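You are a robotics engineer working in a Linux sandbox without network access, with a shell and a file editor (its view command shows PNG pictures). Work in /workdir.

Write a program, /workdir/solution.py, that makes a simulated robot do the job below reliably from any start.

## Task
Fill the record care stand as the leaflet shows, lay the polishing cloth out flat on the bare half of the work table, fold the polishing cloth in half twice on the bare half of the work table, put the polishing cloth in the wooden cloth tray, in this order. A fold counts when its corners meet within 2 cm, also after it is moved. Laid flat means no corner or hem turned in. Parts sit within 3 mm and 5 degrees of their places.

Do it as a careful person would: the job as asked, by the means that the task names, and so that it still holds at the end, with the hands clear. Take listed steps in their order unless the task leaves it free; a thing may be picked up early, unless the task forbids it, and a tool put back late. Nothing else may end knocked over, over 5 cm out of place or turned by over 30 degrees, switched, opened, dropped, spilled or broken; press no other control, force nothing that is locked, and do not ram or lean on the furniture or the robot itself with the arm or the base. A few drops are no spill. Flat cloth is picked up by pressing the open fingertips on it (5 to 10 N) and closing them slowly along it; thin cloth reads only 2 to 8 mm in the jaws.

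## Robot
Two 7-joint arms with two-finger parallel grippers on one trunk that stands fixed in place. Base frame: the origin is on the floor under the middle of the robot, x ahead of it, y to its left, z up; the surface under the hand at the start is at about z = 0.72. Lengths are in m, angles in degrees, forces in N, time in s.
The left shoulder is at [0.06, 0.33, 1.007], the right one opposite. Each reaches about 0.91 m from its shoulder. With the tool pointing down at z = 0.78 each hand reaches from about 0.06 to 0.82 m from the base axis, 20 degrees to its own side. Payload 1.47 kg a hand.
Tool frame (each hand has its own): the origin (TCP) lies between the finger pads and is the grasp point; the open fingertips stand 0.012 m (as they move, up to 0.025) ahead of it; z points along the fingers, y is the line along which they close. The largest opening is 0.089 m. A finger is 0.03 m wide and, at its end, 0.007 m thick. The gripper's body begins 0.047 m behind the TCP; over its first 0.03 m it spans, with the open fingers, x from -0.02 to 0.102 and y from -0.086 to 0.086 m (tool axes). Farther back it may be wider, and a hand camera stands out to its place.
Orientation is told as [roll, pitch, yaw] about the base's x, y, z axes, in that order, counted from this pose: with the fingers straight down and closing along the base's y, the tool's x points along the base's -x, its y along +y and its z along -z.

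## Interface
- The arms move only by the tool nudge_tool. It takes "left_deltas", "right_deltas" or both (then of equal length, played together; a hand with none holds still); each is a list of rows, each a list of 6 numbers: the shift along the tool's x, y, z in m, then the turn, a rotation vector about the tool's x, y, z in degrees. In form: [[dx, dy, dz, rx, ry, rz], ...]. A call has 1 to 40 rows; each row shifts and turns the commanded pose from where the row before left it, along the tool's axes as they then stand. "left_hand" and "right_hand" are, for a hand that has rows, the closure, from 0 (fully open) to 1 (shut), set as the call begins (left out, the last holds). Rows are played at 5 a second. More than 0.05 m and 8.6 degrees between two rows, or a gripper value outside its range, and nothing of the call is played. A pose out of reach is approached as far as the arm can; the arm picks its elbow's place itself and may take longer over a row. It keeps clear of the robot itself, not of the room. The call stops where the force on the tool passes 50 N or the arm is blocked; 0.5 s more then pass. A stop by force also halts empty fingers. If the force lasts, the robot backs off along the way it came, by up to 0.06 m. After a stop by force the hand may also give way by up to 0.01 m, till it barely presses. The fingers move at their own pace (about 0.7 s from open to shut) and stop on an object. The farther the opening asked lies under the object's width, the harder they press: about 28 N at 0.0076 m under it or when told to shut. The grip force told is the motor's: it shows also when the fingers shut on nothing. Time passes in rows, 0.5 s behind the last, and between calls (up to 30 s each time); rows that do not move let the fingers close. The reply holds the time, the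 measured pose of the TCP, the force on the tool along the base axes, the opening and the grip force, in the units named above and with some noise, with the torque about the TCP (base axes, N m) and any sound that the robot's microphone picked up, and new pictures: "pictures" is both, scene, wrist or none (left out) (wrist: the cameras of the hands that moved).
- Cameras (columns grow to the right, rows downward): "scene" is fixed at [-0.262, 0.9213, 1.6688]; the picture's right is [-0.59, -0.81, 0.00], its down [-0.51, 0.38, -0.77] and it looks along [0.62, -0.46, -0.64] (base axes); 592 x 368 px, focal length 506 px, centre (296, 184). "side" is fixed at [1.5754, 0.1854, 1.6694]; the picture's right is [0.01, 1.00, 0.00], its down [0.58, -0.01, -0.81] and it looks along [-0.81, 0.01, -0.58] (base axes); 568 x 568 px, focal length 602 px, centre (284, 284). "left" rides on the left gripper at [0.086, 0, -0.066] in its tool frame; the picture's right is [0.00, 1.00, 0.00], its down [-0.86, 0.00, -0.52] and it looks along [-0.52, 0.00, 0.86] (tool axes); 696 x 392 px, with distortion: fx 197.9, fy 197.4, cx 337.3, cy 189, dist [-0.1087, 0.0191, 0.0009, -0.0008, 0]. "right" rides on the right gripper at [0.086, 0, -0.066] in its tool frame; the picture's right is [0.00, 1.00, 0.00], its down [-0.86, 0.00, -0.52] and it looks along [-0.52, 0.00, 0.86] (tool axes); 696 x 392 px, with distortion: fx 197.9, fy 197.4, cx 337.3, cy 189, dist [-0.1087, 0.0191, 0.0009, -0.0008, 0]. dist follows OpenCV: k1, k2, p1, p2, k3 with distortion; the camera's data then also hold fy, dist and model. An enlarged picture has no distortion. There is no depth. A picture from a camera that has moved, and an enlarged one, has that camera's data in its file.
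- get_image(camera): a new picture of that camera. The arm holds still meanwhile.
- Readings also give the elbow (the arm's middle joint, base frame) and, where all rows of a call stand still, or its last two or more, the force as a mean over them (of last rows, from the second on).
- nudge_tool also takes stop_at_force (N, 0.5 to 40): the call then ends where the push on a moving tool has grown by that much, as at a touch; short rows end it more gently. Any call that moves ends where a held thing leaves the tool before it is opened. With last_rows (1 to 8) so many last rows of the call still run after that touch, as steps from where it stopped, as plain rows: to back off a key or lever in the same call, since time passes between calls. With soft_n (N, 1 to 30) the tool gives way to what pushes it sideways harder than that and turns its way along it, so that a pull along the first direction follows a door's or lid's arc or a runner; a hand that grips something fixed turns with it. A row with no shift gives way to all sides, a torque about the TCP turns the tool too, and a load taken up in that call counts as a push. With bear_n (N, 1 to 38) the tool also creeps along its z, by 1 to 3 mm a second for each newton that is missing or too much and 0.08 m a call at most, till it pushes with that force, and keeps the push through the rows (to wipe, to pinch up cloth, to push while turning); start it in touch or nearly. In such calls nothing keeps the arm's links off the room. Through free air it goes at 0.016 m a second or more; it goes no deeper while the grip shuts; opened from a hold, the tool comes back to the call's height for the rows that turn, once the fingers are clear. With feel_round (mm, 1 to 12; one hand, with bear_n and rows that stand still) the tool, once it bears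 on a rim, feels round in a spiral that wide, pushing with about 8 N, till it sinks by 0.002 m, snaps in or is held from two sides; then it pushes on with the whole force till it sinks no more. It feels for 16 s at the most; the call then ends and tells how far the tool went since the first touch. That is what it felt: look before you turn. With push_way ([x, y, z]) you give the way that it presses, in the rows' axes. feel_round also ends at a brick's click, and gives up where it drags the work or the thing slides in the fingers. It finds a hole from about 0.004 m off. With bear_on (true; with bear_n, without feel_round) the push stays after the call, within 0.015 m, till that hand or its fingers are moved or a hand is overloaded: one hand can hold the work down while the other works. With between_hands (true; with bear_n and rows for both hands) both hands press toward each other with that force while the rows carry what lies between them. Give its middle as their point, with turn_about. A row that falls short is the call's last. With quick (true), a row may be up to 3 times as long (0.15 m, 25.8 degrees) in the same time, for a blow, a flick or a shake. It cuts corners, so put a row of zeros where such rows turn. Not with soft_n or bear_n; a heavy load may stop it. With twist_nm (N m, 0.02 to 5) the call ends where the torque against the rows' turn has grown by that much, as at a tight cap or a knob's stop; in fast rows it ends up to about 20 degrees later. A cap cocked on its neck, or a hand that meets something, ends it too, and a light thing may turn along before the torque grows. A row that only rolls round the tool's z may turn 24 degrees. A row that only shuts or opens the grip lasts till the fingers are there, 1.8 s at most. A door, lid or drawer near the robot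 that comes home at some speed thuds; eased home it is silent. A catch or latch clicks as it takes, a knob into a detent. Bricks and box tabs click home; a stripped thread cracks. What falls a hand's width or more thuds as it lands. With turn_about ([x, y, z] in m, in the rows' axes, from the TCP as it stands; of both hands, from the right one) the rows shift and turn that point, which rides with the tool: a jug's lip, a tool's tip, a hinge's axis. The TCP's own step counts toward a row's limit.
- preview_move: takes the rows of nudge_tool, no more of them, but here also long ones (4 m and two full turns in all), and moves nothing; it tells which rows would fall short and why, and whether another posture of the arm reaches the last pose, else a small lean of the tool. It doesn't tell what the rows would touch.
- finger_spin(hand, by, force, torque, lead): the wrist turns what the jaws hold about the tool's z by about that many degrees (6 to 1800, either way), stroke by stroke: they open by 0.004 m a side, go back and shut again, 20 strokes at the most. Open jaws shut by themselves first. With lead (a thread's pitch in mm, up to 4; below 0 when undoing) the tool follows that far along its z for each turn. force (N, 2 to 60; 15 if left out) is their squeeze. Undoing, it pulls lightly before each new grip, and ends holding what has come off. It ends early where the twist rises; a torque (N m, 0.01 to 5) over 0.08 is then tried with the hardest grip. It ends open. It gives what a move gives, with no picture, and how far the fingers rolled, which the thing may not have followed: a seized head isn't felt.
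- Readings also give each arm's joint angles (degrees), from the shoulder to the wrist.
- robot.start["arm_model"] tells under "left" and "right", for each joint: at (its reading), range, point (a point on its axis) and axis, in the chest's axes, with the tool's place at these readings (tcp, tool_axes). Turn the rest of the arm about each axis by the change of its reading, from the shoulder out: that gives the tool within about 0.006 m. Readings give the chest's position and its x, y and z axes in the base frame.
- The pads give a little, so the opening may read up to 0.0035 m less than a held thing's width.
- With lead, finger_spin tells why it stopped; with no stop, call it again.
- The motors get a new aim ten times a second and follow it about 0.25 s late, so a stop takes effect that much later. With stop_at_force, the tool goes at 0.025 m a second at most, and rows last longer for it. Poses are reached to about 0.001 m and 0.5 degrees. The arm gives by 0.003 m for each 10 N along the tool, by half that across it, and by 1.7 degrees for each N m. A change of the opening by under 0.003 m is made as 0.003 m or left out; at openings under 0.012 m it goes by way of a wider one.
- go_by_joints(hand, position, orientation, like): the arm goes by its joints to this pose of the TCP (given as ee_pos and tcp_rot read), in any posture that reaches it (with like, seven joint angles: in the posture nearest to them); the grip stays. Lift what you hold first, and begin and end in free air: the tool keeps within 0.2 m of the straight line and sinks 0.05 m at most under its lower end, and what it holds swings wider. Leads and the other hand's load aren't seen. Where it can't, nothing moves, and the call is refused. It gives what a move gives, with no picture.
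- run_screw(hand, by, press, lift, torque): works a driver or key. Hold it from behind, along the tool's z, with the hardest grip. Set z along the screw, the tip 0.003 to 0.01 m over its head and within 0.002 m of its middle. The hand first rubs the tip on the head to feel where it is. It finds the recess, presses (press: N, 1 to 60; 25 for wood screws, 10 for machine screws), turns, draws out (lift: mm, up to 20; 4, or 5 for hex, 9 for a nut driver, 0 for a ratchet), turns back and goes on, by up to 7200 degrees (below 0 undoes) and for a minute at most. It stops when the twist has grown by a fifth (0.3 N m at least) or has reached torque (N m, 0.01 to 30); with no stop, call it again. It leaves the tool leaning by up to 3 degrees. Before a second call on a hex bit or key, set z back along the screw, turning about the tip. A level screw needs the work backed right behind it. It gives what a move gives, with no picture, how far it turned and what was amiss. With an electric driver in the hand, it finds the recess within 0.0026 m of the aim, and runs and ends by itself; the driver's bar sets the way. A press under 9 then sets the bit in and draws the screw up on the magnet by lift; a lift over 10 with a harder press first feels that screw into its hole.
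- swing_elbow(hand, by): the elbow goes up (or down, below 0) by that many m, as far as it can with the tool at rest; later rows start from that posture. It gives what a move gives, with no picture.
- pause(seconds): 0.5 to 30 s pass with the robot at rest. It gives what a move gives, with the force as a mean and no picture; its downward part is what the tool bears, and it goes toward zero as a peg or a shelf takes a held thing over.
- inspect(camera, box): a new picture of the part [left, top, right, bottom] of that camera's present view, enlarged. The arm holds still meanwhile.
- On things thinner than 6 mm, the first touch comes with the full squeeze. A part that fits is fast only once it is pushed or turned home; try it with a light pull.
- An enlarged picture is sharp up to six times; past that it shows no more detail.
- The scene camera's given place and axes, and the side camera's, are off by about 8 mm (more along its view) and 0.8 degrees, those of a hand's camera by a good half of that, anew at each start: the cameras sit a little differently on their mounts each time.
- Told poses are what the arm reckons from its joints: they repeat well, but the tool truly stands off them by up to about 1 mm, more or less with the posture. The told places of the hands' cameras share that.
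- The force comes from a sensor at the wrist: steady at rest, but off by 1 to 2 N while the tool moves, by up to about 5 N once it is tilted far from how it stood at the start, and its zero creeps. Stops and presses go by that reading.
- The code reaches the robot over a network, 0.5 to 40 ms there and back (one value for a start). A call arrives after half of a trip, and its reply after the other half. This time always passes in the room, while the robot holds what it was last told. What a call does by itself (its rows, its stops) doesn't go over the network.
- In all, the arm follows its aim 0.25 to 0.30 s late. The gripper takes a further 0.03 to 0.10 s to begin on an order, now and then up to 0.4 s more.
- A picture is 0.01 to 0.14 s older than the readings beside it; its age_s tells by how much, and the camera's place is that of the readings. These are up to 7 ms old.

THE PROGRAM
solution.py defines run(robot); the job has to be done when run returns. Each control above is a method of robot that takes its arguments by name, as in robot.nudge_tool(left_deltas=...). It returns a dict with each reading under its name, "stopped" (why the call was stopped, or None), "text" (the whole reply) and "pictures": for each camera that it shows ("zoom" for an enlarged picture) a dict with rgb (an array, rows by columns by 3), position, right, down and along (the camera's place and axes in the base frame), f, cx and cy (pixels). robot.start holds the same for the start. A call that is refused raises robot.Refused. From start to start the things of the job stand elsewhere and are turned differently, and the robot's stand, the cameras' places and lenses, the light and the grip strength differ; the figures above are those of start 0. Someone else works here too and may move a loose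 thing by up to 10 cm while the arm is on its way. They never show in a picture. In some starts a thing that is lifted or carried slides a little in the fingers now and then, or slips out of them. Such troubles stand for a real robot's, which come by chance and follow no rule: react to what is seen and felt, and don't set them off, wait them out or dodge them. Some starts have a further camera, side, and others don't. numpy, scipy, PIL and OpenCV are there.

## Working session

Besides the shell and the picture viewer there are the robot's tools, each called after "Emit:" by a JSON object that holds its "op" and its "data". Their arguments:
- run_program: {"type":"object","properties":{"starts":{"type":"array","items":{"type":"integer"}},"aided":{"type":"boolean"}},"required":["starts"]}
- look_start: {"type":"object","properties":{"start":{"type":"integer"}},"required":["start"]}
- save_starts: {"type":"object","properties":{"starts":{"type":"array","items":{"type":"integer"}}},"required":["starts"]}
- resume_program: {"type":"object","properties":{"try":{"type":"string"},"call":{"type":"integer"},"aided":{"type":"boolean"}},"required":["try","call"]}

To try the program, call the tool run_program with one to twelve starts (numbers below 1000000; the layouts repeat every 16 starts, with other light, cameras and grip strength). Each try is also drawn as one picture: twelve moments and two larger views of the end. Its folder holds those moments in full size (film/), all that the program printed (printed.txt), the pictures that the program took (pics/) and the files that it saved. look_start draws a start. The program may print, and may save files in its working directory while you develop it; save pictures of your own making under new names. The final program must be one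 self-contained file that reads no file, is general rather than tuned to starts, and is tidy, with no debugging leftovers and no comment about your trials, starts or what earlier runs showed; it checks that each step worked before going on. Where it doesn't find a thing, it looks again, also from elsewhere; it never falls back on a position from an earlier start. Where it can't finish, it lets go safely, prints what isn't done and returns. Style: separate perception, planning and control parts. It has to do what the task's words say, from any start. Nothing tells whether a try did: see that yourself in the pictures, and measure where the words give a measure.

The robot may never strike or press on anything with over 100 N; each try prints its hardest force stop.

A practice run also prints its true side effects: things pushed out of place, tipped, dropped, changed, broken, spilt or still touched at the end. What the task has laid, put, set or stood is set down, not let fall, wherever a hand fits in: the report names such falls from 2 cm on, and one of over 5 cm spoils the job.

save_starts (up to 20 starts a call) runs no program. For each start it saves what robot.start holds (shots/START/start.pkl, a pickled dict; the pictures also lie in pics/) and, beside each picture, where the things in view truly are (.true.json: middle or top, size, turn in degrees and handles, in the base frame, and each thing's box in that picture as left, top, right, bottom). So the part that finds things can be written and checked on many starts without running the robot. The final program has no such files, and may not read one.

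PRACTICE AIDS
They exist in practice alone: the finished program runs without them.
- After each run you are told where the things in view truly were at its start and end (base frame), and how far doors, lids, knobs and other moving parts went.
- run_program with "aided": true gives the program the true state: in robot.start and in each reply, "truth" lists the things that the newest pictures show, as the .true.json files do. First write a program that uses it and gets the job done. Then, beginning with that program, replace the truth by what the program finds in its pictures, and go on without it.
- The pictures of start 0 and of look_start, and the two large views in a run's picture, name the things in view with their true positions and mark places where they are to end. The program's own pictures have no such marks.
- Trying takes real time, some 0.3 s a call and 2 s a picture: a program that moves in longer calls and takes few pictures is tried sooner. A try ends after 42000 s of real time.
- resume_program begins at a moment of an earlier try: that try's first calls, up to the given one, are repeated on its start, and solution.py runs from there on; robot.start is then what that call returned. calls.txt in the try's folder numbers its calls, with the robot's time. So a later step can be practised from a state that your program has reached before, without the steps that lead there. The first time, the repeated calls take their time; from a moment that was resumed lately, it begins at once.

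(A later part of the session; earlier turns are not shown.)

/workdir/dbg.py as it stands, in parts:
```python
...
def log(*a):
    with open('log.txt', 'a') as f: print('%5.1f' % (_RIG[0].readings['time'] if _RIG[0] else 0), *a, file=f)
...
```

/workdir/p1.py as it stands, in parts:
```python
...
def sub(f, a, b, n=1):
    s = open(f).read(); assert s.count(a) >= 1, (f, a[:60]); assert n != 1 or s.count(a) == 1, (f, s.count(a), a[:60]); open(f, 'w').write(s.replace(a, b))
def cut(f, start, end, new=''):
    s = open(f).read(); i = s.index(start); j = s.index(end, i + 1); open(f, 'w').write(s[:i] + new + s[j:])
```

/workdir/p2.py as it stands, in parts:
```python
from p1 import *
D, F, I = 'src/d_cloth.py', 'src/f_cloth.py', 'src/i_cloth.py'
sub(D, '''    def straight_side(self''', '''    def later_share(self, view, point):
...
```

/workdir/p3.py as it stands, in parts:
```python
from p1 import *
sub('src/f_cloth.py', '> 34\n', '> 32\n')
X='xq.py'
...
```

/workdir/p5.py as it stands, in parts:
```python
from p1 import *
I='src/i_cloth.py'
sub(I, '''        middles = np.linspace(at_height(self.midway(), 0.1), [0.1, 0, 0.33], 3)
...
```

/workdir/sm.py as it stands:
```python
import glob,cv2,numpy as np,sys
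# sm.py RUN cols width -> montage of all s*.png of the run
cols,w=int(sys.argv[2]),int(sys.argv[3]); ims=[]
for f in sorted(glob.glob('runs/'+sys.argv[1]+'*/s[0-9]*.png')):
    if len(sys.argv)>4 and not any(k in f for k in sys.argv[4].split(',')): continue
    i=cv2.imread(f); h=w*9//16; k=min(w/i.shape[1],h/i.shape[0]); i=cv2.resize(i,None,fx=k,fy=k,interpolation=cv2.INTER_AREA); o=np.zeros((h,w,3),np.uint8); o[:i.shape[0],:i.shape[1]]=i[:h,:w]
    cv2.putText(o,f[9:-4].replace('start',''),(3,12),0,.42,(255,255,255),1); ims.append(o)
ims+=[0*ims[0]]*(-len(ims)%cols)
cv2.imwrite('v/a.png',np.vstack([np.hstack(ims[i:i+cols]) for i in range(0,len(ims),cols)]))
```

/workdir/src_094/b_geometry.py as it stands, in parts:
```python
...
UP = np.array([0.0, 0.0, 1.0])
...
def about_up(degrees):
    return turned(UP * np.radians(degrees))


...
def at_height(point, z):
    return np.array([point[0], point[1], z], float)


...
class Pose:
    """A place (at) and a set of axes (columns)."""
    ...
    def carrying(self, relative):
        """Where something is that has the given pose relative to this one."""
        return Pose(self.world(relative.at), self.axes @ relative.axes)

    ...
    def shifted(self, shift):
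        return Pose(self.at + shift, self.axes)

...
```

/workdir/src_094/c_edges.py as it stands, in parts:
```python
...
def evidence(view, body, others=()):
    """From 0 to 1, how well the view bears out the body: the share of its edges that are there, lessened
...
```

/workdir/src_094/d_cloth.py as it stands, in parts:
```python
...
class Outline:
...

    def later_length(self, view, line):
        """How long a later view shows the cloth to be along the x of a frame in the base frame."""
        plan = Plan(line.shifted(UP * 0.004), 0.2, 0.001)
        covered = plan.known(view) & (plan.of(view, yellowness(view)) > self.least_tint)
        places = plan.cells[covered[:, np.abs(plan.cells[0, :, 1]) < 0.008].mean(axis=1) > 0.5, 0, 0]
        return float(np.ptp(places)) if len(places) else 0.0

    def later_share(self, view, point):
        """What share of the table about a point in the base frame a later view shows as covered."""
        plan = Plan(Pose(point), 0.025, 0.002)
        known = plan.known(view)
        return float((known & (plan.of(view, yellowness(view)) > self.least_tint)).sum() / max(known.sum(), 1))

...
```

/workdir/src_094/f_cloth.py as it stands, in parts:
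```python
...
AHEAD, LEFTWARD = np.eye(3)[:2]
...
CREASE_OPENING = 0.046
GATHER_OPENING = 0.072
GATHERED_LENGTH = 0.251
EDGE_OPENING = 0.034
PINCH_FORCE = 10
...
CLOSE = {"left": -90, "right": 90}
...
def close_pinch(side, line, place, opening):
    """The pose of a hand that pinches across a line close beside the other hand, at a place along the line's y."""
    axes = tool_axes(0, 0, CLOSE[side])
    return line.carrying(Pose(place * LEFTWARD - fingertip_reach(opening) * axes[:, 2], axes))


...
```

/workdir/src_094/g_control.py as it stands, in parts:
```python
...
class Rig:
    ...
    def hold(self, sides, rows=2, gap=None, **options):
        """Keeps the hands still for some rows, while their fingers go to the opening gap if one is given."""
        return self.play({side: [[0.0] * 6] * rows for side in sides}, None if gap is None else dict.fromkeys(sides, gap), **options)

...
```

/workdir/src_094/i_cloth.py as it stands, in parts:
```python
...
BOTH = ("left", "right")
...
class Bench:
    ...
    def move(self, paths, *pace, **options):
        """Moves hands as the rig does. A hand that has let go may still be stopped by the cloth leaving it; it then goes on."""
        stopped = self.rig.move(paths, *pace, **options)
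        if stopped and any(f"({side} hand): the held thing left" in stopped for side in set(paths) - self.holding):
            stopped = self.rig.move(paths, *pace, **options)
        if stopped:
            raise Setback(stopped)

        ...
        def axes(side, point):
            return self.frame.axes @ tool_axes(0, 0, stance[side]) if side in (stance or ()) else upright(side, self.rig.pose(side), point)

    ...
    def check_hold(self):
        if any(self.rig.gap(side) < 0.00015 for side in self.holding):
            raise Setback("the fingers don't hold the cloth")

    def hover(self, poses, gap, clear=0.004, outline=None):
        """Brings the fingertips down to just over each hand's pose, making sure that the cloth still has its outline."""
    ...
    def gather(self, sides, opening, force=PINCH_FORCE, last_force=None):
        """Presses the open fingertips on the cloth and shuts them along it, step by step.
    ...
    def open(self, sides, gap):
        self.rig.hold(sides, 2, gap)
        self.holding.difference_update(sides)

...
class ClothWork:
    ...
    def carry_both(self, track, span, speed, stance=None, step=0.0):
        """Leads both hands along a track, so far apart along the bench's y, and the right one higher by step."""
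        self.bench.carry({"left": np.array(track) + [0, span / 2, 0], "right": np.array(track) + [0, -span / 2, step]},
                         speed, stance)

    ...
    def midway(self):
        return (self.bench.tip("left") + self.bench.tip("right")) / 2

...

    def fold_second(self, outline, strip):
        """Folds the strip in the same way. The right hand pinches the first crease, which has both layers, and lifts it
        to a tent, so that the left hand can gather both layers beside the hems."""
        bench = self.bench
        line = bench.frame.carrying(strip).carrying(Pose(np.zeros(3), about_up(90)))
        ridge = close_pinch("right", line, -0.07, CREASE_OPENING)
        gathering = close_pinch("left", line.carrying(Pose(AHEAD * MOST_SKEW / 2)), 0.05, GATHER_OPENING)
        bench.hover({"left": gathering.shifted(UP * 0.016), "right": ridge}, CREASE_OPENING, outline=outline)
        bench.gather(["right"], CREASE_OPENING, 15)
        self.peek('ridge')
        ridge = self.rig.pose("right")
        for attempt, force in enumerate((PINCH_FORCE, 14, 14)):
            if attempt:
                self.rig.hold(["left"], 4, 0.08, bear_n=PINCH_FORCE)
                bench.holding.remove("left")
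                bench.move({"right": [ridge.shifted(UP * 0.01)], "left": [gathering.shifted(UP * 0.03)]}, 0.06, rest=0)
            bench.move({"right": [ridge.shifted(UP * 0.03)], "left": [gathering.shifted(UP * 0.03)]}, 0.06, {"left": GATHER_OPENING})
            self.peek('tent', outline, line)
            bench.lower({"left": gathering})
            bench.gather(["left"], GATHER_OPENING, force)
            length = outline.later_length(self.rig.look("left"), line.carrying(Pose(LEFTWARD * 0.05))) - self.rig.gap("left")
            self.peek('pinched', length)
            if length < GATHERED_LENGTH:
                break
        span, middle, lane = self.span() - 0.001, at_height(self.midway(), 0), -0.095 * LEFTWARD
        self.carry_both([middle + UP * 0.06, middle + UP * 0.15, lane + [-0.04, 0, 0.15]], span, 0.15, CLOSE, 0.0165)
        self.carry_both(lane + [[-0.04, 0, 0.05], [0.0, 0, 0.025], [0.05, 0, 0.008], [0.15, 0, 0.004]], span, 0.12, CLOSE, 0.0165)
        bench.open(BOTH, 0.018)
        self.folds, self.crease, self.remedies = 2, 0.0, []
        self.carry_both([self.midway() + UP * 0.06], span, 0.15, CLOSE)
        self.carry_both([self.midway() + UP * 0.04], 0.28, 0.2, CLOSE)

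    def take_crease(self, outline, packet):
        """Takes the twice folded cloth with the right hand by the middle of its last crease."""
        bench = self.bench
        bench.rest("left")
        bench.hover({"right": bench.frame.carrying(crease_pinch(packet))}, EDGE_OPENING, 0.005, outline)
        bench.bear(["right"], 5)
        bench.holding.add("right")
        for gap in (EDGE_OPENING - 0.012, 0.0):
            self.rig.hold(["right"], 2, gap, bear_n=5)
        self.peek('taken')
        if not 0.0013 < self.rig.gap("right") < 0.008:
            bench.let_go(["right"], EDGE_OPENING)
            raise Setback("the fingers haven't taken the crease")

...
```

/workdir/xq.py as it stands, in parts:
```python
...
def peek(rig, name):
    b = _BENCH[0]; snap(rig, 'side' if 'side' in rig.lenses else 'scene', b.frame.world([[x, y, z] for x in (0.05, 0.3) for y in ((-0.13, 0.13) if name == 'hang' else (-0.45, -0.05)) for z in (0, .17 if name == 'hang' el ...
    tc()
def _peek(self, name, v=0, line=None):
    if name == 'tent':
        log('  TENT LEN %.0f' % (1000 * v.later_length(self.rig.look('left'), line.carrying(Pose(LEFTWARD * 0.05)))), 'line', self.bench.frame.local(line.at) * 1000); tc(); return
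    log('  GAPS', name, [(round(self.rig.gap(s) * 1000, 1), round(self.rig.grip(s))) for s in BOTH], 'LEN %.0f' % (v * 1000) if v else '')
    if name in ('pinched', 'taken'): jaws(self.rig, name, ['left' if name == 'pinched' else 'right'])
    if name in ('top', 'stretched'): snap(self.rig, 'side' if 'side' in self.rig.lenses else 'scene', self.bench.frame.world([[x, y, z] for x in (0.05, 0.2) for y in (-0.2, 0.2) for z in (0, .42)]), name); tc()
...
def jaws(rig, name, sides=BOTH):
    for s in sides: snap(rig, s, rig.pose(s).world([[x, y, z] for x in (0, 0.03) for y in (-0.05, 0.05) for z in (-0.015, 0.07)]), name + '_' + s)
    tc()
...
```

Emit:
{"op": "resume_program", "data": {"try": "093_start32", "call": 139, "aided": true}}

```text
start 32: the program ran to its end; ended at 365 s after 50 calls; force stops 0; side effects: none; picture: runs/098_start32/film.png
truly, at the start (base frame, m): record wash bottle middle [0.53, 0.615, 0.8], turned -90.0 degrees; stylus fluid vial middle [0.45, 0.435, 0.78], turned -90.0 degrees; record weight middle [0.525, 0.53, 0.766], turned -90.0 degrees; single adaptor middle [0.448, 0.496, 0.754], turned -90.0 degrees; velvet record brush middle [0.447, 0.596, 0.763], turned -86.0 degrees; bubble level middle [0.52, 0.445, 0.757], turned -90.0 degrees; polishing cloth middle [0.554, 0.234, 0.742], its own corners [[0.574, 0.213, 0.721], [0.636, 0.168, 0.725], [0.55, 0.274, 0.721], [0.449, 0.256, 0.721]], 21% lying open; bare half of the work table top [0.65, 0.46, 0.72], turned -90.0 degrees; tray top [0.518, -0.177, 0.725], turned -98.0 degrees; cream care board middle [0.565, 0.53, 0.734], turned -90.0 degrees; record care stand middle [0.65, 0.53, 0.76], turned -90.0 degrees; wooden cloth tray middle [0.518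, -0.177, 0.731], turned -98.0 degrees
truly, at the end (base frame, m): record wash bottle middle [0.53, 0.615, 0.8], turned -90.0 degrees; stylus fluid vial middle [0.45, 0.435, 0.78], turned -90.0 degrees; record weight middle [0.525, 0.53, 0.766], turned -90.0 degrees; single adaptor middle [0.448, 0.496, 0.754], turned -90.0 degrees; velvet record brush middle [0.447, 0.596, 0.763], turned -86.0 degrees; bubble level middle [0.52, 0.445, 0.757], turned -90.0 degrees; polishing cloth middle [0.553, 0.1, 0.723], its own corners [[0.518, 0.199, 0.721], [0.49, 0.177, 0.721], [0.474, 0.176, 0.721], [0.477, 0.172, 0.726]], 28% lying open; bare half of the work table top [0.65, 0.46, 0.72], turned -90.0 degrees; tray top [0.518, -0.177, 0.725], turned -98.0 degrees; cream care board middle [0.565, 0.53, 0.734], turned -90.0 degrees; record care stand middle [0.65, 0.53, 0.76], turned -90.0 degrees; leaflet middle [0.871, 0.395, 0.853], turned -77.0 degrees; wooden cloth tray middle [0.518, -0.177, 0.731], turned -98.0 degrees; badge die slide middle [0.909, -0.04, 0.742], slid to 0.0 (shut 0.0, open 0.1); badge press plunger middle [0.92, -0.04, 0.857], slid to -0.0 (shut 0.0, open 0.031)
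truly, parts that move: badge die slide slides from 0 (shut) to 100 (open) mm: 0 at the start, 0 to 0 on the way, 0 at the end; badge press plunger slides from 0 (shut) to 31 (open) mm: -0 at the start, -0 to -0 on the way, -0 at the end
```

```bash
cd /workdir; grep -v '^[0-9.]* #' runs/098_start32/log.txt | cut -c1-200 | tail -22; grep nudge runs/098_start32/log.txt | sed -n 13,19p | cut -c1-200; python sm.py 098 3 520
```

```text
261.0   SEEN f1 area 0.50 [175.2 -40.1] -86.8 sides [-3. -3. -3. -3.] [2. 3. 4. 2.] corners [3. 4. 2. 4.] excess [1.2 2.8] uneven 0.010
261.0   TRUE [[11, 25, 1], [323, 42, 3], [332, 42, 1], [19, 26, 2]] open 0.51 top 7 sides [  8. 312.   9. 313.] MEET 321
285.9   GAPS ridge [(45.9, 0), (3.6, 12)] 
289.7   TRUE [[38, -4, 1], [297, 12, 3], [306, 12, 1], [46, -3, 3]] open 0.44 top 36 sides [  8. 260.   9. 260.] MEET 268
291.3   TRUE [[48, 2, 1], [289, 14, 2], [296, 15, 1], [52, 0, 1]] open 0.42 top 36 sides [  4. 241.   7. 244.] MEET 248
291.3   GAPS squeezed [(3.3, 27), (3.6, 11)] 
295.1   TRUE [[-52, -13, 17], [-36, -12, 23], [-36, -13, 12], [-49, -17, 16]] open 0.05 top 175 sides [ 5. 17. 11. 14.] MEET 17
300.3   TRUE [[27, -7, 3], [43, -7, 1], [27, -8, 1], [29, -11, 2]] open 0.23 top 44 sides [ 5. 16. 16.  4.] MEET 16
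302.7   TRUE [[37, -4, 6], [43, -7, 1], [27, -8, 1], [30, -11, 5]] open 0.27 top 28 sides [10.  8. 16.  6.] MEET 16
315.8   SEEN f2 area 0.26 [105.7 -85.9] -4.1 sides [-5. -3. -7. -2.] [-2.  2. -1.  0.] corners [ 4.  1. -1.  4.] excess [8.6 2.8] uneven 0.022
315.8   TRUE [[37, -4, 6], [43, -7, 1], [27, -8, 1], [30, -11, 5]] open 0.27 top 28 sides [10.  8. 16.  6.] MEET 16
325.8 > settle
336.8   DISAGREE 3.7 cm2
344.0   GAPS taken [(0.0, 20), (5.7, 18)] 
344.0   TRUE [[78, 16, 1], [46, -5, 1], [30, -7, 1], [33, -10, 6]] open 0.27 top 21 sides [52. 38. 16.  7.] MEET 53
355.4   SEEN f2 area 0.27 [181.4 -82.1] -3.4 sides [ -4.  -3. -17. -18.] [-1.  1.  0.  1.] corners [ 4. -2.  5.  5.] excess [5.5 9.4] uneven 0.054
355.4   TRUE [[148, 18, 1], [120, -4, 1], [104, -5, 1], [107, -9, 6]] open 0.28 top 19 sides [49. 36. 16.  7.] MEET 50
365.4 done real 424
295.1 #16 nudge 16  l [329.5 154.8 894.4] [  0.1   0.  -90.3] gap 3.3 g27 F[-0.4  0.6 -0.6] r [330.1  17.5 899.8] [ 0.  0. 90.] gap 3.6 g11 F[ 0.2  0.1 -0.1] 
299.1 #18 nudge 17  l [520.  155.1 760.3] [  0.2  -0.1 -89.8] gap 3.3 g27 F[-0.4  0.4 -0.3] r [519.7  18.4 766.8] [ 0.  0. 90.] gap 3.6 g11 F[ 0.  -0.1 -0.2] 
300.3 #19 nudge 2 {'left_hand': 0.8, 'right_hand': 0.8} l [519.9 155.1 760.2] [  0.2  -0.1 -89.8] gap 18.3 g0 F[-0.2  0.3 -0.3] r [519.7  18.4 766.8] [ 0.  0. 90.] gap 17.7 g0 F[ 0.  -0.1 -0.2] 
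302.7 #21 nudge 9  l [565.9 153.9 747.9] [ -0.3   0.1 -89.8] gap 18.3 g0 F[-1.3  0.8  2.6] r [565.3  18.4 746.8] [ 0.  0. 90.] gap 17.7 g0 F[ 0.  -0.4  0. ] 
304.5 #23 nudge 6  l [565.8 154.4 806.1] [  0.1  -0.1 -90.3] gap 18.3 g0 F[-0.6  0.3 -0.9] r [565.9  18.4 807.5] [ 0.  0. 90.] gap 17.7 g0 F[ 0.1 -0.2  0. ] 
306.4 #24 nudge 7  l [565.1 225.9 845.9] [  0.1  -0.1 -90.3] gap 18.3 g0 F[-0.4  0.5 -0.5] r [565.4 -54.  845.5] [ 0.  0. 90.] gap 17.7 g0 F[0.1 0.  0. ] 
315.0 #25 nudge 40 {'left_hand': 1.0} l [ 529.9  180.1 1078. ] [ 0.4 -3.3  0.2] gap 0.0 g20 F[-0.5  1.1 -1.3] r [ 359.4 -360.2 1050. ] [  0.3  -0.2 -50. ] gap 17.7 g0 F[-0.1  0.2 -0.2] 
```

View /workdir/v/a.png

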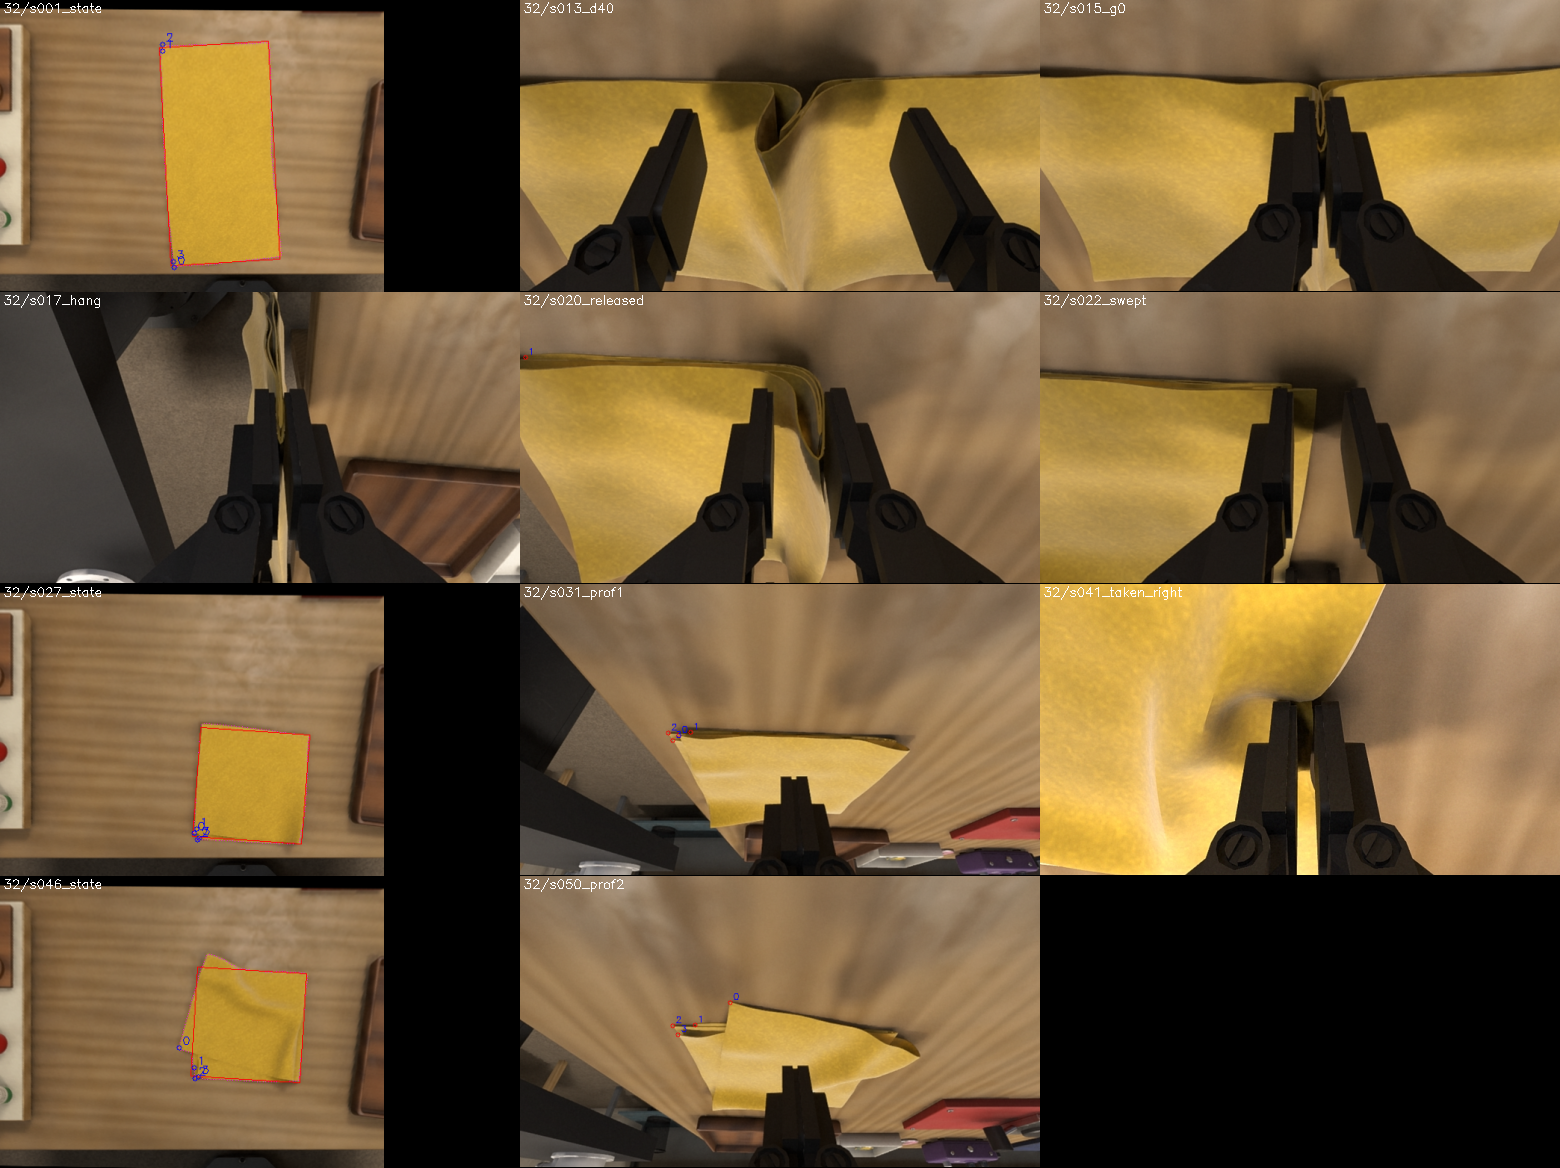

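```bash
cd /workdir
cat src/h_stand.py; cat e2.py; cat build.py
```

```text
# ======================================================================================
# The job, step 1: filling the stand
# ======================================================================================

PARKED = ([0.40, 0.33, 1.05], 45)
RESTING = {"left": Pose([0.34, 0.58, 1.05], tool_axes(0, 0, 80)), "right": Pose([0.36, -0.36, 1.05], tool_axes(0, 0, -50))}
FIRST_LOOKS = (([0.34, 0.36, 1.13], 30), ([0.36, 0.55, 1.13], 15), ([0.36, 0.15, 1.13], 60), ([0.48, 0.40, 1.16], 90))
BOARD_LOOKS = (([-0.17, -0.13, 0.35], 30), ([-0.19, 0.14, 0.35], 20), ([0.0, 0.08, 0.34], 150), ([-0.03, -0.16, 0.33], 95))
IN_HAND_SPREAD = np.array([0.003, 0.003, 0.003, 0.05, 0.05, 0.02])


@dataclass
class Load:
    """A part in the hand: its grasp, where it came from and its pose in the tool's frame. as_seen is that
    pose as a picture alone told it when the part was taken, and merit the evidence for it."""
    part: Part
    grasp: Grasp
    origin: Pose
    in_hand: Pose
    as_seen: Pose
    merit: float

    def tool_for(self, place):
        """The pose of the tool that has the part at a place."""
        return place.carrying(self.in_hand.inverse())


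class StandWork:
    """Finds the board, the stand and the parts, and puts the parts in their places with the left hand."""

    side = "left"

    def __init__(self, rig):
        self.rig = rig
        self.board = self.stand = self.load = None
        self.loose = {}
        self.seated = set()

    # ---- what is where ----

    def other_parts(self, but=None):
        places = {**self.loose, **{part: self.seat(part) for part in self.seated}}
        return [body for part, body in places.items() if part is not but]

    def things(self, but=None):
        return [self.stand, *self.other_parts(but)]

    def obstacles(self, but=None):
        return [Body(LEAFLET, self.stand.at, self.stand.axes), *self.things(but)]

    def seat(self, part):
        return Body(part.shape, self.stand.world([*part.seat, STAND_FLOOR]), self.stand.axes)

    def note(self, part, body):
        """Notes that a part was seen as body, or that its place isn't known (None)."""
        self.loose.pop(part, None)
        self.seated.discard(part)
        if body is None:
            return
        seat = self.seat(part)
        if apart(body.at, seat.at) < 0.003 and (part.is_round or abs(wrapped(body.yaw - seat.yaw, 180)) < 4):
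            self.seated.add(part)
        else:
            self.loose[part] = body

    def floor_under(self, point):
        """The height of what is under a point: the stand's plate, the board or the table."""
        for body, level in ((self.stand, BOARD_Z + STAND_FLOOR), (self.board, BOARD_Z)):
            if body.distance(at_height(point, body.at[2] + 0.003)[None])[0] < 0:
                return level
        return TABLE_Z

    # ---- looking ----

    def look_at_board(self, offset, turn, half=0.16):
        """A view of the board from a camera place given in the board's frame."""
        middle, eye = at_height(self.board.at, BOARD_Z), self.board.world(offset)
        self.travel(look_pose(self.side, eye, middle, yaw_for(self.side, eye, turn)), WIDEST_GAP)
        return self.rig.look(self.side, np.vstack([around(middle, half), around(self.board.world([0.085, 0.03, 0.11]), 0.06)]))

    def find_stand(self):
        """Finds the board, the stand and the parts, and with them how the hand's camera sits."""
        camera, enough = self.rig.cameras[self.side], 0.6 - 0.035 * len(self.seated)
        mount = camera.mount
        self.stand, self.loose, self.seated = None, {}, set()
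        for eye, turn in FIRST_LOOKS:
            eye = np.array(eye)
            self.travel(look_pose(self.side, eye, np.array([0.6, eye[1], BOARD_Z]), yaw_for(self.side, eye, turn)), WIDEST_GAP)
            self.board = find_board(self.rig.look(self.side))
            if self.board is None:
                continue
            view = self.rig.look(self.side, around(at_height(self.board.at, BOARD_Z), 0.16))
            balance_colours(view, self.board)
            if sight_stand(view, self.board, 0.75 * enough) is None:
                continue
            views = [self.look_at_board(*look) for look in BOARD_LOOKS]
            found = settle_stand(views, self.board, enough)
            if found:
                self.board, self.stand = found
                self.search(PARTS, views)
                return
            camera.mount = mount
        raise Unfinished("the record care stand wasn't found")

    def follow_stand(self, views):
        """Brings the stand's place up to date, with a new search if the views don't show it near the old one."""
        stand = locate(views, [self.stand], 0.004, self.other_parts(), 0.4)
        if stand is None:
            self.find_stand()
        else:
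            self.stand = stand
        return stand is not None

    def search(self, parts, views):
        """Searches the views for some parts: in their places first, and then all round the board."""
        for part in parts:
            self.note(part, locate(views, [self.seat(part)], 0.002, self.things(part), 0.45))
        for part in parts:
            turns = [0] if part.is_round else range(-90, 90, 6)
            for level in (BOARD_Z, BOARD_Z + STAND_FLOOR, TABLE_Z):
                if part not in self.seated and part not in self.loose:
                    guesses = [Body(part.shape, at_height(self.board.at, level), about_up(self.stand.yaw + turn)) for turn in turns]
                    self.note(part, locate(views, guesses, 0.26, self.things(), 0.5, possible=lambda body: self.floor_under(body.at) == level))

    def find_part(self, part):
        """Looks for a part from one side after another."""
        views = []
        for look in (*BOARD_LOOKS[::-1], ([-0.22, 0.0, 0.42], 25)):
            views.append(self.look_at_board(*look, half=0.22))
            if len(views) >= 2 and self.follow_stand(views[-2:]):
                self.search([part], views[-2:])
            if part in self.seated or part in self.loose:
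                return
        raise Setback(f"the {part.name} isn't to be seen")

    def close_view(self, body):
        return self.rig.look(self.side, np.vstack([body.skin(0.02), body.skin(0.02) * 1.25 - body.middle * 0.25, around(body.at, 0.04)]))

    def recheck(self, part, body, reach):
        """Notes the part where a close look shows it near body, or else forgets it. Returns what was seen."""
        seen = locate([self.close_view(body)], [body], reach, self.things(part), 0.38)
        self.note(part, seen)
        return seen

    def seen_in_hand(self, view, body, others):
        """The held body's pose in the tool's frame as the view alone tells it, and the evidence for that."""
        body = fit(body, view, others, IN_HAND_SPREAD, (0.005, 0.004, 0.003, 0.002, 0.0015, 0.001, 0.001))
        return self.rig.pose(self.side).relative(body), evidence(view, body, others)

    # ---- moving ----

    def travel(self, goal, gap=None):
        """Goes to goal over all that stands about; a load is carried low and slowly."""
        skin = hand_shape(max(self.rig.gap(self.side), gap or 0)).skin(0.015)
        obstacles = [TABLE]
        if self.stand is not None:
            obstacles += [self.board, *self.things(self.load and self.load.part)]
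        if self.load:
            skin = np.vstack([skin, self.load.in_hand.world(self.load.part.shape.skin(0.008))])
        path = route(self.side, self.rig.pose(self.side), goal, skin, obstacles, 0.010 if self.load else 0.025)
        stopped = self.rig.move({self.side: path}, 0.12 if self.load else 0.2, None if gap is None else {self.side: gap})
        if stopped:
            raise Setback(stopped)

    def rise(self, height):
        self.rig.move({self.side: [self.rig.pose(self.side).shifted(UP * height)]}, 0.08)

    def is_holding(self):
        return self.load is not None and self.rig.gap(self.side) > 0.006 + max(self.load.grasp.width - 0.012, 0)

    # ---- handling a part ----

    def pick(self, part):
        """Takes a part, having made sure from close by that it is still there."""
        for _ in range(3):
            body = self.loose[part]
            grasp = plan_grasp(self.side, part, body, self.seat(part), self.obstacles(part))
            if grasp is None:
                raise Setback(f"there is no room to take the {part.name}")
            rise = part.shape.height - grasp.pose.at[2] + 0.045
            self.travel(body.carrying(grasp.pose).shifted(UP * rise), grasp.opening)
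            seen = self.recheck(part, body, 0.016)
            if seen is None:
                raise Setback(f"the {part.name} isn't where it was")
            if part in self.seated:
                raise Setback(f"the {part.name} sits in its place already")
            if apart(seen.at, body.at) < 0.005:
                break
        else:
            raise Setback(f"the {part.name} doesn't stay where it is seen")
        origin = Pose(seen.at, body.axes if part.is_round else seen.axes)
        goal = origin.carrying(grasp.pose)
        if self.rig.move({self.side: [goal.shifted(UP * (rise - 0.012)), goal]}, 0.05, stop_at_force=4):
            raise Setback(f"the fingers met something on the way to the {part.name}")
        self.rig.hold([self.side], 4, grasp.width - 0.012)
        if not -0.005 < self.rig.gap(self.side) - grasp.width < 0.003:
            raise Setback(f"the {part.name} isn't between the fingers")
        view, others = self.close_view(seen), self.things(part)
        held = seen.put(origin)
        held = fit(held, view, others, LEVEL_SPREAD * [1, 1, 1, 1, 1, not part.is_round])
        in_hand = self.rig.pose(self.side).relative(held)
        self.load = Load(part, grasp, origin, in_hand, *self.seen_in_hand(view, held, others))
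        self.note(part, None)

    def note_slide(self, view):
        """Brings the load's pose in the hand up to date if the view clearly shows that it has slid."""
        load, others = self.load, self.things()
        expected = self.seat(load.part).put(self.rig.pose(self.side).carrying(load.as_seen))
        unmoved = evidence(view, expected, others)
        seen, merit = self.seen_in_hand(view, expected, others)
        if unmoved < 0.6 * load.merit and merit > max(0.75 * load.merit, unmoved + 0.2):
            load.in_hand = seen.carrying(load.as_seen.relative(load.in_hand))
            load.as_seen = seen

    def aim(self):
        """Looks at the held part and at its place. Returns the tool's pose that has the part seated."""
        part = self.load.part
        held = self.seat(part).put(self.rig.pose(self.side).carrying(self.load.in_hand))
        view = self.rig.look(self.side, np.vstack([held.skin(0.02), around(self.seat(part).at, 0.06)]))
        if not self.is_holding():
            raise Setback(f"the {part.name} has slipped out")
        self.note_slide(view)
        others = [held, *self.other_parts()]
        stand = fit(self.stand, view, others, searches=(0.003, 0.002, 0.0015, 0.001))
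        if evidence(view, stand, others) < 0.35:
            raise Setback("the stand isn't where it was")
        self.stand = stand
        return self.load.tool_for(self.seat(part))

    def insert(self, goal):
        """Lowers the load into its place, feeling for it if it lands on the rim. Returns whether it is home."""
        def is_home():
            return self.rig.pose(self.side).at[2] < goal.at[2] + 0.0025

        above = goal.shifted(UP * (self.load.part.depth + 0.004))
        self.rig.move({self.side: [above]}, 0.04, rest=1)
        self.rig.settle(self.side, above)
        self.rig.move({self.side: [goal.shifted(UP * -0.003)]}, 0.012, rest=0, stop_at_force=3)
        if not is_home() and self.is_holding():
            down = [float(way) for way in -UP @ self.rig.pose(self.side).axes]
            self.rig.hold([self.side], 4, bear_n=6, feel_round=3, push_way=down)
        return is_home()

    def let_go(self):
        load, self.load = self.load, None
        self.rig.hold([self.side], 3, max(load.grasp.release, self.rig.gap(self.side) + 0.006))
        self.rise(load.part.shape.height - load.grasp.pose.at[2] + 0.045)

    def put_in(self, part):
        self.pick(part)
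        for _ in range(3):
            self.travel(self.load.tool_for(self.seat(part)).shifted(UP * (part.depth + 0.014)))
            if self.insert(self.aim()):
                self.let_go()
                self.recheck(part, self.seat(part), 0.002)
                return
        raise Setback(f"the {part.name} doesn't go into its place")

    def back_off(self):
        """After a setback: sets down what is held where it came from, and lifts the hand clear."""
        if self.is_holding():
            goal = self.load.tool_for(self.load.origin)
            try:
                self.travel(goal.shifted(UP * 0.02))
            except Setback:
                pass
        if self.is_holding():
            self.rig.move({self.side: [self.rig.pose(self.side).shifted(UP * -0.06)]}, 0.025, rest=0, stop_at_force=3)
            self.let_go()
        elif self.rig.pose(self.side).at[2] < 0.9:
            self.rig.hold([self.side], 2, min(self.rig.gap(self.side) + 0.006, WIDEST_GAP))
            self.rise(0.06)
        self.load = None

    def fill(self):
        """Puts the parts in, in the leaflet's order, and checks at the end that they all sit."""
        self.rig.move({"right": [RESTING["right"]]})
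        self.rig.take_posture(self.side, *PARKED)
        self.find_stand()
        for _ in range(3):
            for part in PARTS:
                self.see_to(part)
            views = [self.look_at_board(*look) for look in BOARD_LOOKS[::3]]
            if self.follow_stand(views):
                self.search(PARTS, views)
            if len(self.seated) == len(PARTS):
                return
        raise Unfinished("not all parts stay in their places in the stand")

    def see_to(self, part):
        trouble = f"the {part.name} doesn't sit in its place"
        for _ in range(7):
            try:
                if part not in self.seated and part not in self.loose:
                    self.find_part(part)
                if part in self.seated:
                    return
                self.put_in(part)
            except Setback as setback:
                trouble = str(setback)
                self.back_off()
                self.note(part, None)
        raise Unfinished(trouble)
CAP = 690
_T00 = [None]
_tns0 = ClothWork.take_next_step
def _capped(self):
    if _T00[0] is None: _T00[0] = self.rig.time
    if self.rig.time - _T00[0] > CAP + (0, 90, 140)[self.folds]: self.report(self.find_cloth()); raise Unfinished('dev time cap')
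    return _tns0(self)
ClothWork.take_next_step = _capped
FORCE = {52: 'swing', 41: 'swing', 39: 'swing', 48: 'swing', 42: 'fold', 43: 'fold', 50: 'fold', 56: 'fold', 44: 'shift', 62: 'shift', 47: 'tray', 65: 'tray'}.get(START)
_FORCED = []
def _force(kind):
    if FORCE == kind and not _FORCED and (kind == 'swing' or _RIG[0].time - _T00[0] < 560):
        _FORCED.append(1); log('  > FORCED'); return True
_lit = lies_in_tray
def lies_in_tray(o, t):
    r = _lit(o, t)
    if r: log('  > INTRAY')
    return r and not _force('tray')
_ff = ClothWork.fold_first
def _ff2(self, o, p):
    side = side_pinches(self.bench.frame, o)
    if side and 'swing' not in self.remedies and _force('swing'):
        self.remedies.append('swing'); self.swing_round(o, side)
    else: _ff(self, o, p)
ClothWork.fold_first = _ff2
_g2 = ClothWork.go_on_folded_twice
def _g22(self, o):
    if _force('fold'): self.unfold(o)
    else: _g2(self, o)
ClothWork.go_on_folded_twice = _g22
_pa = ClothWork.put_away
def _pa2(self, o, p):
    if _force('shift'): self.unfold(o)
    else: _pa(self, o, p)
ClothWork.put_away = _pa2
_uf = ClothWork.unfold
def _uf2(self, o):
    _FORCED.append(1); _uf(self, o)
ClothWork.unfold = _uf2
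import glob,sys
# build.py final | build.py [extra files...]
parts=[open(f).read().strip('\n') for f in sorted(glob.glob('/workdir/src/*.py'))]
text='\n\n\n'.join(parts)+'\n'
if sys.argv[1:]!=['final']:
    for f in sys.argv[1:]: text+='\n\n'+open(f).read()
    text+=open('/workdir/dbg.py').read()
open('/workdir/solution.py','w').write(text); compile(text,'solution.py','exec'); print(len(text.splitlines()),'lines')
```

```bash
cd /workdir && grep -ho 'stand ev [0-9.]*' runs/094*/log.txt runs/082*/log.txt | awk '{print $3}' | sort -n | tr '\n' ' '; python - <<'E'
from p1 import *
cut('src/i_cloth.py','    def fold_second(self','    def take_crease','''    def fold_second(self, outline, strip):
        """Folds the strip in the same way. The right hand pinches the first crease, which has both layers, and draws the
        strip along by it. That raises a ridge of both layers right across, which the left hand takes at the hems."""
        bench = self.bench
        line = bench.frame.carrying(strip).carrying(Pose(np.zeros(3), about_up(90)))
        over_hems = close_pinch("left", line, 0.068, 0.0).shifted(UP * 0.012)
        bench.hover({"left": over_hems, "right": close_pinch("right", line, -0.07, CREASE_OPENING)}, CREASE_OPENING, outline=outline)
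        bench.gather(["right"], CREASE_OPENING, 15)
        self.peek('ridge')
        over_crease = close_pinch("right", line, -0.07, 0.0).shifted(UP * 0.02)
        for draw in np.outer((0.0, -RIDGE_DRAW), line.axes[:, 1]):
            bench.move({"left": [over_hems.shifted(draw)], "right": [over_crease.shifted(draw)]}, 0.05, {"left": 0.07}, rest=1)
        bench.check_hold()
        self.peek('drawn')
        bench.holding.add("left")
        self.rig.hold(["left"], 3, 0.0)
        self.peek('pinched')
        bench.check_hold()
        span, middle, lane = self.span() - 0.001, at_height(self.midway(), 0), -0.095 * LEFTWARD
        self.carry_both([middle + UP * 0.06, middle + UP * 0.15, lane + [-0.04, 0, 0.15]], span, 0.15, CLOSE, 0.006)
        self.carry_both(lane + [[-0.04, 0, 0.06], [0.0, 0, 0.035], [0.05, 0, 0.02], [0.15, 0, 0.016]], span, 0.12, CLOSE, 0.006)
        bench.open(BOTH, 0.018)
        self.folds, self.crease, self.remedies = 2, 0.0, []
        self.carry_both([self.midway() + UP * 0.06], span, 0.15, CLOSE)
        self.carry_both([self.midway() + UP * 0.04], 0.28, 0.2, CLOSE)

''')
sub('src/f_cloth.py','GATHER_OPENING = 0.072\nGATHERED_LENGTH = 0.251\n','RIDGE_DRAW = 0.04\n')
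cut('src/d_cloth.py','    def later_length','    def later_share')
sub('src/h_stand.py','if evidence(view, stand, others) < 0.35:','if evidence(view, stand, others) < 0.2:')
cut('xq.py',"    if name == 'tent':","    log('  GAPS'")
sub('xq.py',"if name in ('pinched', 'taken'): jaws(self.rig, name, ['left' if name == 'pinched' else 'right'])","if name in ('pinched', 'taken', 'drawn'): jaws(self.rig, name, ['right' if name == 'taken' else 'left'])")
E
grep -n "lower(\|GATHER\|later_length" src/*.py; cat mock.py | head -60; cat sq.py; cat f5.py
```

```text
0.25 0.29 0.30 0.31 0.31 0.32 0.32 0.32 0.33 0.33 0.33 0.39 0.40 0.41 0.74 0.77 0.78 0.79 0.79 0.79 0.79 0.79 0.79 0.80 0.80 0.82 0.83 0.84 0.85 0.86 0.86 0.86 0.86 0.86 0.87 0.87 0.88 0.88 0.88 0.88 0.88 0.88 0.89 0.89 0.89 0.89 0.89 0.89 0.89 0.89 0.89 0.89 0.90 0.90 0.90 0.90 0.90 0.90 0.90 0.90 0.90 0.90 0.90 0.91 0.91 0.91 0.91 0.91 0.91 0.91 0.91 0.91 0.91 0.91 0.91 0.91 0.91 0.91 0.92 0.92 0.92 0.92 0.92 0.92 0.92 0.92 0.92 0.92 0.92 0.92 0.92 0.93 0.93 0.93 0.93 0.93 0.93 0.93 0.93 0.93 0.93 0.94 0.94 0.94 0.94 0.94 0.94 0.94 0.94 0.95 0.95 0.95 0.95 0.95 0.95 0.95 0.95 0.95 0.96 0.96 0.96 0.96 0.96 0.96 0.96 0.97 0.97 0.98 0.98 0.98 0.98 0.99 1.00 src/i_cloth.py:125:        self.lower(poses, clear)
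src/i_cloth.py:127:    def lower(self, poses, clear=0.004):
# dry run of the cloth moves against a kinematic mock
from oc import *
class Fake:
    def __init__(s):
        s.P={k:Pose(v.at,v.axes) for k,v in RESTING.items()}; s.g={'left':.08,'right':.08}; s.t=0; s.worst={}; s.tag=''; s.start={**s.read(),'pictures':{}}
    def read(s):
        d={'stopped':None,'time':s.t}
        for k,p in s.P.items():
            d.update({k+'_ee_pos':p.at,k+'_tcp_rot':Rotation.from_matrix(p.axes@FINGERS_DOWN).as_euler('xyz',degrees=True),k+'_finger_gap':max(s.g[k],.0025),k+'_grip_force':25,k+'_wrist_force':[0,0,20],k+'_wrist_torque':[0,0,0]})
        return d
    def nudge_tool(s,**a):
        n=len(a.get('left_deltas') or a.get('right_deltas')); s.t+=n*.2+.5; assert 1<=n<=40
        for i in range(n):
            for k in s.P:
                if k+'_hand' in a: s.g[k]=(1-a[k+'_hand'])*WIDEST_GAP
                if k+'_deltas' in a:
                    r=np.array(a[k+'_deltas'][i]); assert np.linalg.norm(r[:3])<=.05 and np.linalg.norm(r[3:])<=8.6,(r,s.tag)
                    p=s.P[k]=s.P[k].carrying(Pose(r[:3],turned(np.radians(r[3:])))); w=s.worst.setdefault(s.tag,[0,999,0,0,9])
                    w[:4]=max(w[0],stretch(k,p)),min(w[1],wrist_turn(k,p)),max(w[2],wrist_turn(k,p)),max(w[3],np.degrees(np.arccos(-p.axes[2,2]-1e-9)))
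            w[4]=min(w[4],Body(hand_shape(s.g['right']),s.P['right'].at,s.P['right'].axes).distance(s.P['left'].world(hand_shape(s.g['left']).skin(.02))).min()) if np.linalg.norm(s.P['left'].at-s.P['right'].at)<.35 else w[4]
        return s.read()
def make(edge,y):
    f=Fake(); rig=Rig(f); rig.look=lambda *a:None
    b=Bench(rig,Body(BOARD,[edge+.195,y,.72],np.eye(3))); b.frame=Pose([edge,y-.33,.72]); b.tray=Body(TRAY,b.frame.world([.13,-.36,0]),np.eye(3))
    c=ClothWork(rig,b); b.bear=lambda sides,force:rig.hold(sides,2); c.report=c.peek=c.note=lambda *a:None; return f,b,c
Outline.disagreement=lambda *a:0
Outline.later_length=lambda *a:0
Outline.later_share=lambda *a:1
Fake.Refused=KeyError
if __name__=='__main__':
    O={k:load('082',*k) for k in [(18,178),(29,175)]}; O.update({k:load('083',*k) for k in [(13,18),(13,34),(13,50),(3,56),(3,153),(18,104),(18,123)]})
    Q={k:load('090',*k) for k in [(5,114),(5,235),(32,160),(32,243),(3,263),(3,284),(4,285),(8,270)]}
    for lay in [(.47,.48),(.47,.38),(.32,.38),(.32,.53)]:
        f,b,c=make(*lay); seq=[]
        def obs(looks=(0,),middle=BENCH_MIDDLE):
            for l in looks: b.view(l,middle)
            return O[seq.pop(0)]
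        c.observe=c.observe_held=obs; sq=fit_oblong(O[18,178],SIZES[0]); print(lay)
        def go(tag,fn):
            f.tag=tag; t=f.t
            try: fn()
            except Setback as e: print('  SETBACK',e); b.withdraw()
            w=f.worst[tag]; t=f.t-t; t0=f.t; f.tag=tag+'L'; b.view(0,BENCH_MIDDLE); w2=f.worst[f.tag]
            print('  %-8s %3.0fs stretch %.3f turn %3.0f..%3.0f lean %2.0f room %3.0f | look %2.0fs room %3.0f'%(tag,t,*w[:4],w[4]*1000,f.t-t0,w2[4]*1000))
        seq[:]=[(13,18),(13,34),(13,50)]; go('spread',lambda:c.spread(O[13,18])); print(seq)
        go('loosen',lambda:c.loosen(O[3,153]))
        for k in [(3,56),(18,123),(18,104),(13,50)]:
            h=near_pinches(b.frame,O[k])
            if h: go('near%d'%k[1],lambda:c.lift_by_near_hem(O[k],*h))
        for k in Q:
            h=side_pinches(b.frame,Q[k]); print(k,h and [(b.frame.local(fingertips(p,.046))*1000).round() for p in h.values()],list(suitable_remedies(Q[k],fit_oblong(Q[k],SIZES[0]),['lift'])),list(suitable_remedies(Q[k],fit_oblong(Q[k],SIZES[0]),['lift','smooth'])))
            if h: go('swing%d'%k[1],lambda:c.swing_round(Q[k],h))
        for k,cc in enumerate(CORNERS): go('wipe%d'%k,lambda:c.wipe(Pose([.176,0,0]),cc))
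        go('straighten',lambda:c.straighten(Pose([HALF+.018,-.04,0],about_up(-85))))
        go('smooth',lambda:c.smooth(O[18,178],sq))
        go('over',lambda:c.turn_over(*near_pinches(b.frame,O[18,178])))
        go('fold1',lambda:c.fold_first(O[18,178],paired_pinches(b.frame,sq,CLOTH_SIDE-2*SIDE_INSET,WIDE)))
        go('shift',lambda:c.shift(Pose([.08,0,0]),Pose([HALF+.018,-.04,0],about_up(-90))))
        go('fold2',lambda:c.fold_second(O[18,178],Pose([HALF+.018,-.04,0],about_up(-90))))
        go('settle',lambda:c.settle(O[18,178],Pose([.088,-.095,0])))
import sys,glob,re
# sq.py RUN -> one line per run: sequence of steps with true open fraction
for d in sorted(glob.glob('runs/'+sys.argv[1]+'*')):
    L=open(d+'/log.txt').read().split('\n'); out=[]; on=False; n=0; seen=False
    for l in L:
        m=re.search(r' #(\d+)',l)
        if m: n=int(m.group(1))
        if 'NOTE' in l: seen=True; f='f0'
        if 'SEEN' in l: on=True; seen=True; f=re.search(r'SEEN (f\d)',l).group(1)
        if not on: continue
        if 'TRUE' in l and seen:
            seen=False; o=float(re.search(r'open ([\d.]+)',l).group(1)); out.append('[%d:%d%s]'%(n,round(o*100),'' if f=='f0' else ' '+f+' m'+re.search(r'MEET (\d+)',l).group(1)))
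        m=re.search(r' > (\w+)',l)
        if m: out.append({'draw_out':'out','take_by':'out','spread_by':'spr','lay_by_near_hem':'NEAR','lift_by_near_hem':'NEAR','swing_round':'SWING','lay_by_far_hem':'FAR','comb_near_hem':'comb','press_corner':'prs','pull_in':'pull','bring_near':'turn','fold_first':'F1','fold_second':'F2'}.get(m.group(1),m.group(1)))
        if 'SETBACK' in l: out.append('!'+('nothing' if "don't hold" in l else 'slip' if 'left the tool' in l else 'short' if 'short' in l else l.split(None,4)[-1][:28]))
        if 'done real' in l: out.append(l.split('done')[1])
    print(d[5:],' '.join(out))
import glob,re,sys,numpy as np,ast,pickle
from lib import *
np.set_printoptions(precision=0,suppress=True,linewidth=200)
def shear(p):
    o=[np.argmin(p[:,0]-p[:,1]),np.argmax(p[:,0]+p[:,1]),np.argmin(p[:,0]+p[:,1]),np.argmax(p[:,0]-p[:,1])]
    nl,fl,nr,fr_=p[o][:,:2]; u=(nl-nr+fl-fr_); u/=np.linalg.norm(u); return o,((nl+nr-fl-fr_)/2)@u,np.degrees(np.arctan2(-u[0],u[1]))
for d in sorted(sum([glob.glob('runs/'+p+'*') for p in sys.argv[1:]],[])):
    try: L=open(d+'/log.txt').read().split('\n')
    except: continue
    out=[]; order=None
    for i,l in enumerate(L):
        m=re.search(r'> (lift_by|swing|smooth|turn|wipe|fold_first|shift|straighten)',l)
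        if m: out.append(m.group(1)[:6])
        if '> fold_first' in l: order=shear(k)[0]; out.append('ord%s'%''.join(map(str,order)))
        if 'SEEN' in l and 'TRUE' in L[i+1]:
            m=re.search(r'TRUE (\[\[.*\]\]) open ([\d.]+)',L[i+1]); k=np.array(ast.literal_eval(m.group(1)),float)
            if 'f0' in l and float(m.group(2))>.93: out.append('[%.1f yaw %.1f]'%shear(k)[1:])
            if 'f1' in l and order:
                q=k[order]; ax=unit(at_height(q[0]+q[1]-q[2]-q[3],0)); out.append('<%.0f %.0f e%s>'%((q[0]-q[1])@ax,(q[2]-q[3])@ax,l.split('excess')[-1].strip()))
    if order: print(d[5:],' '.join(out))
```

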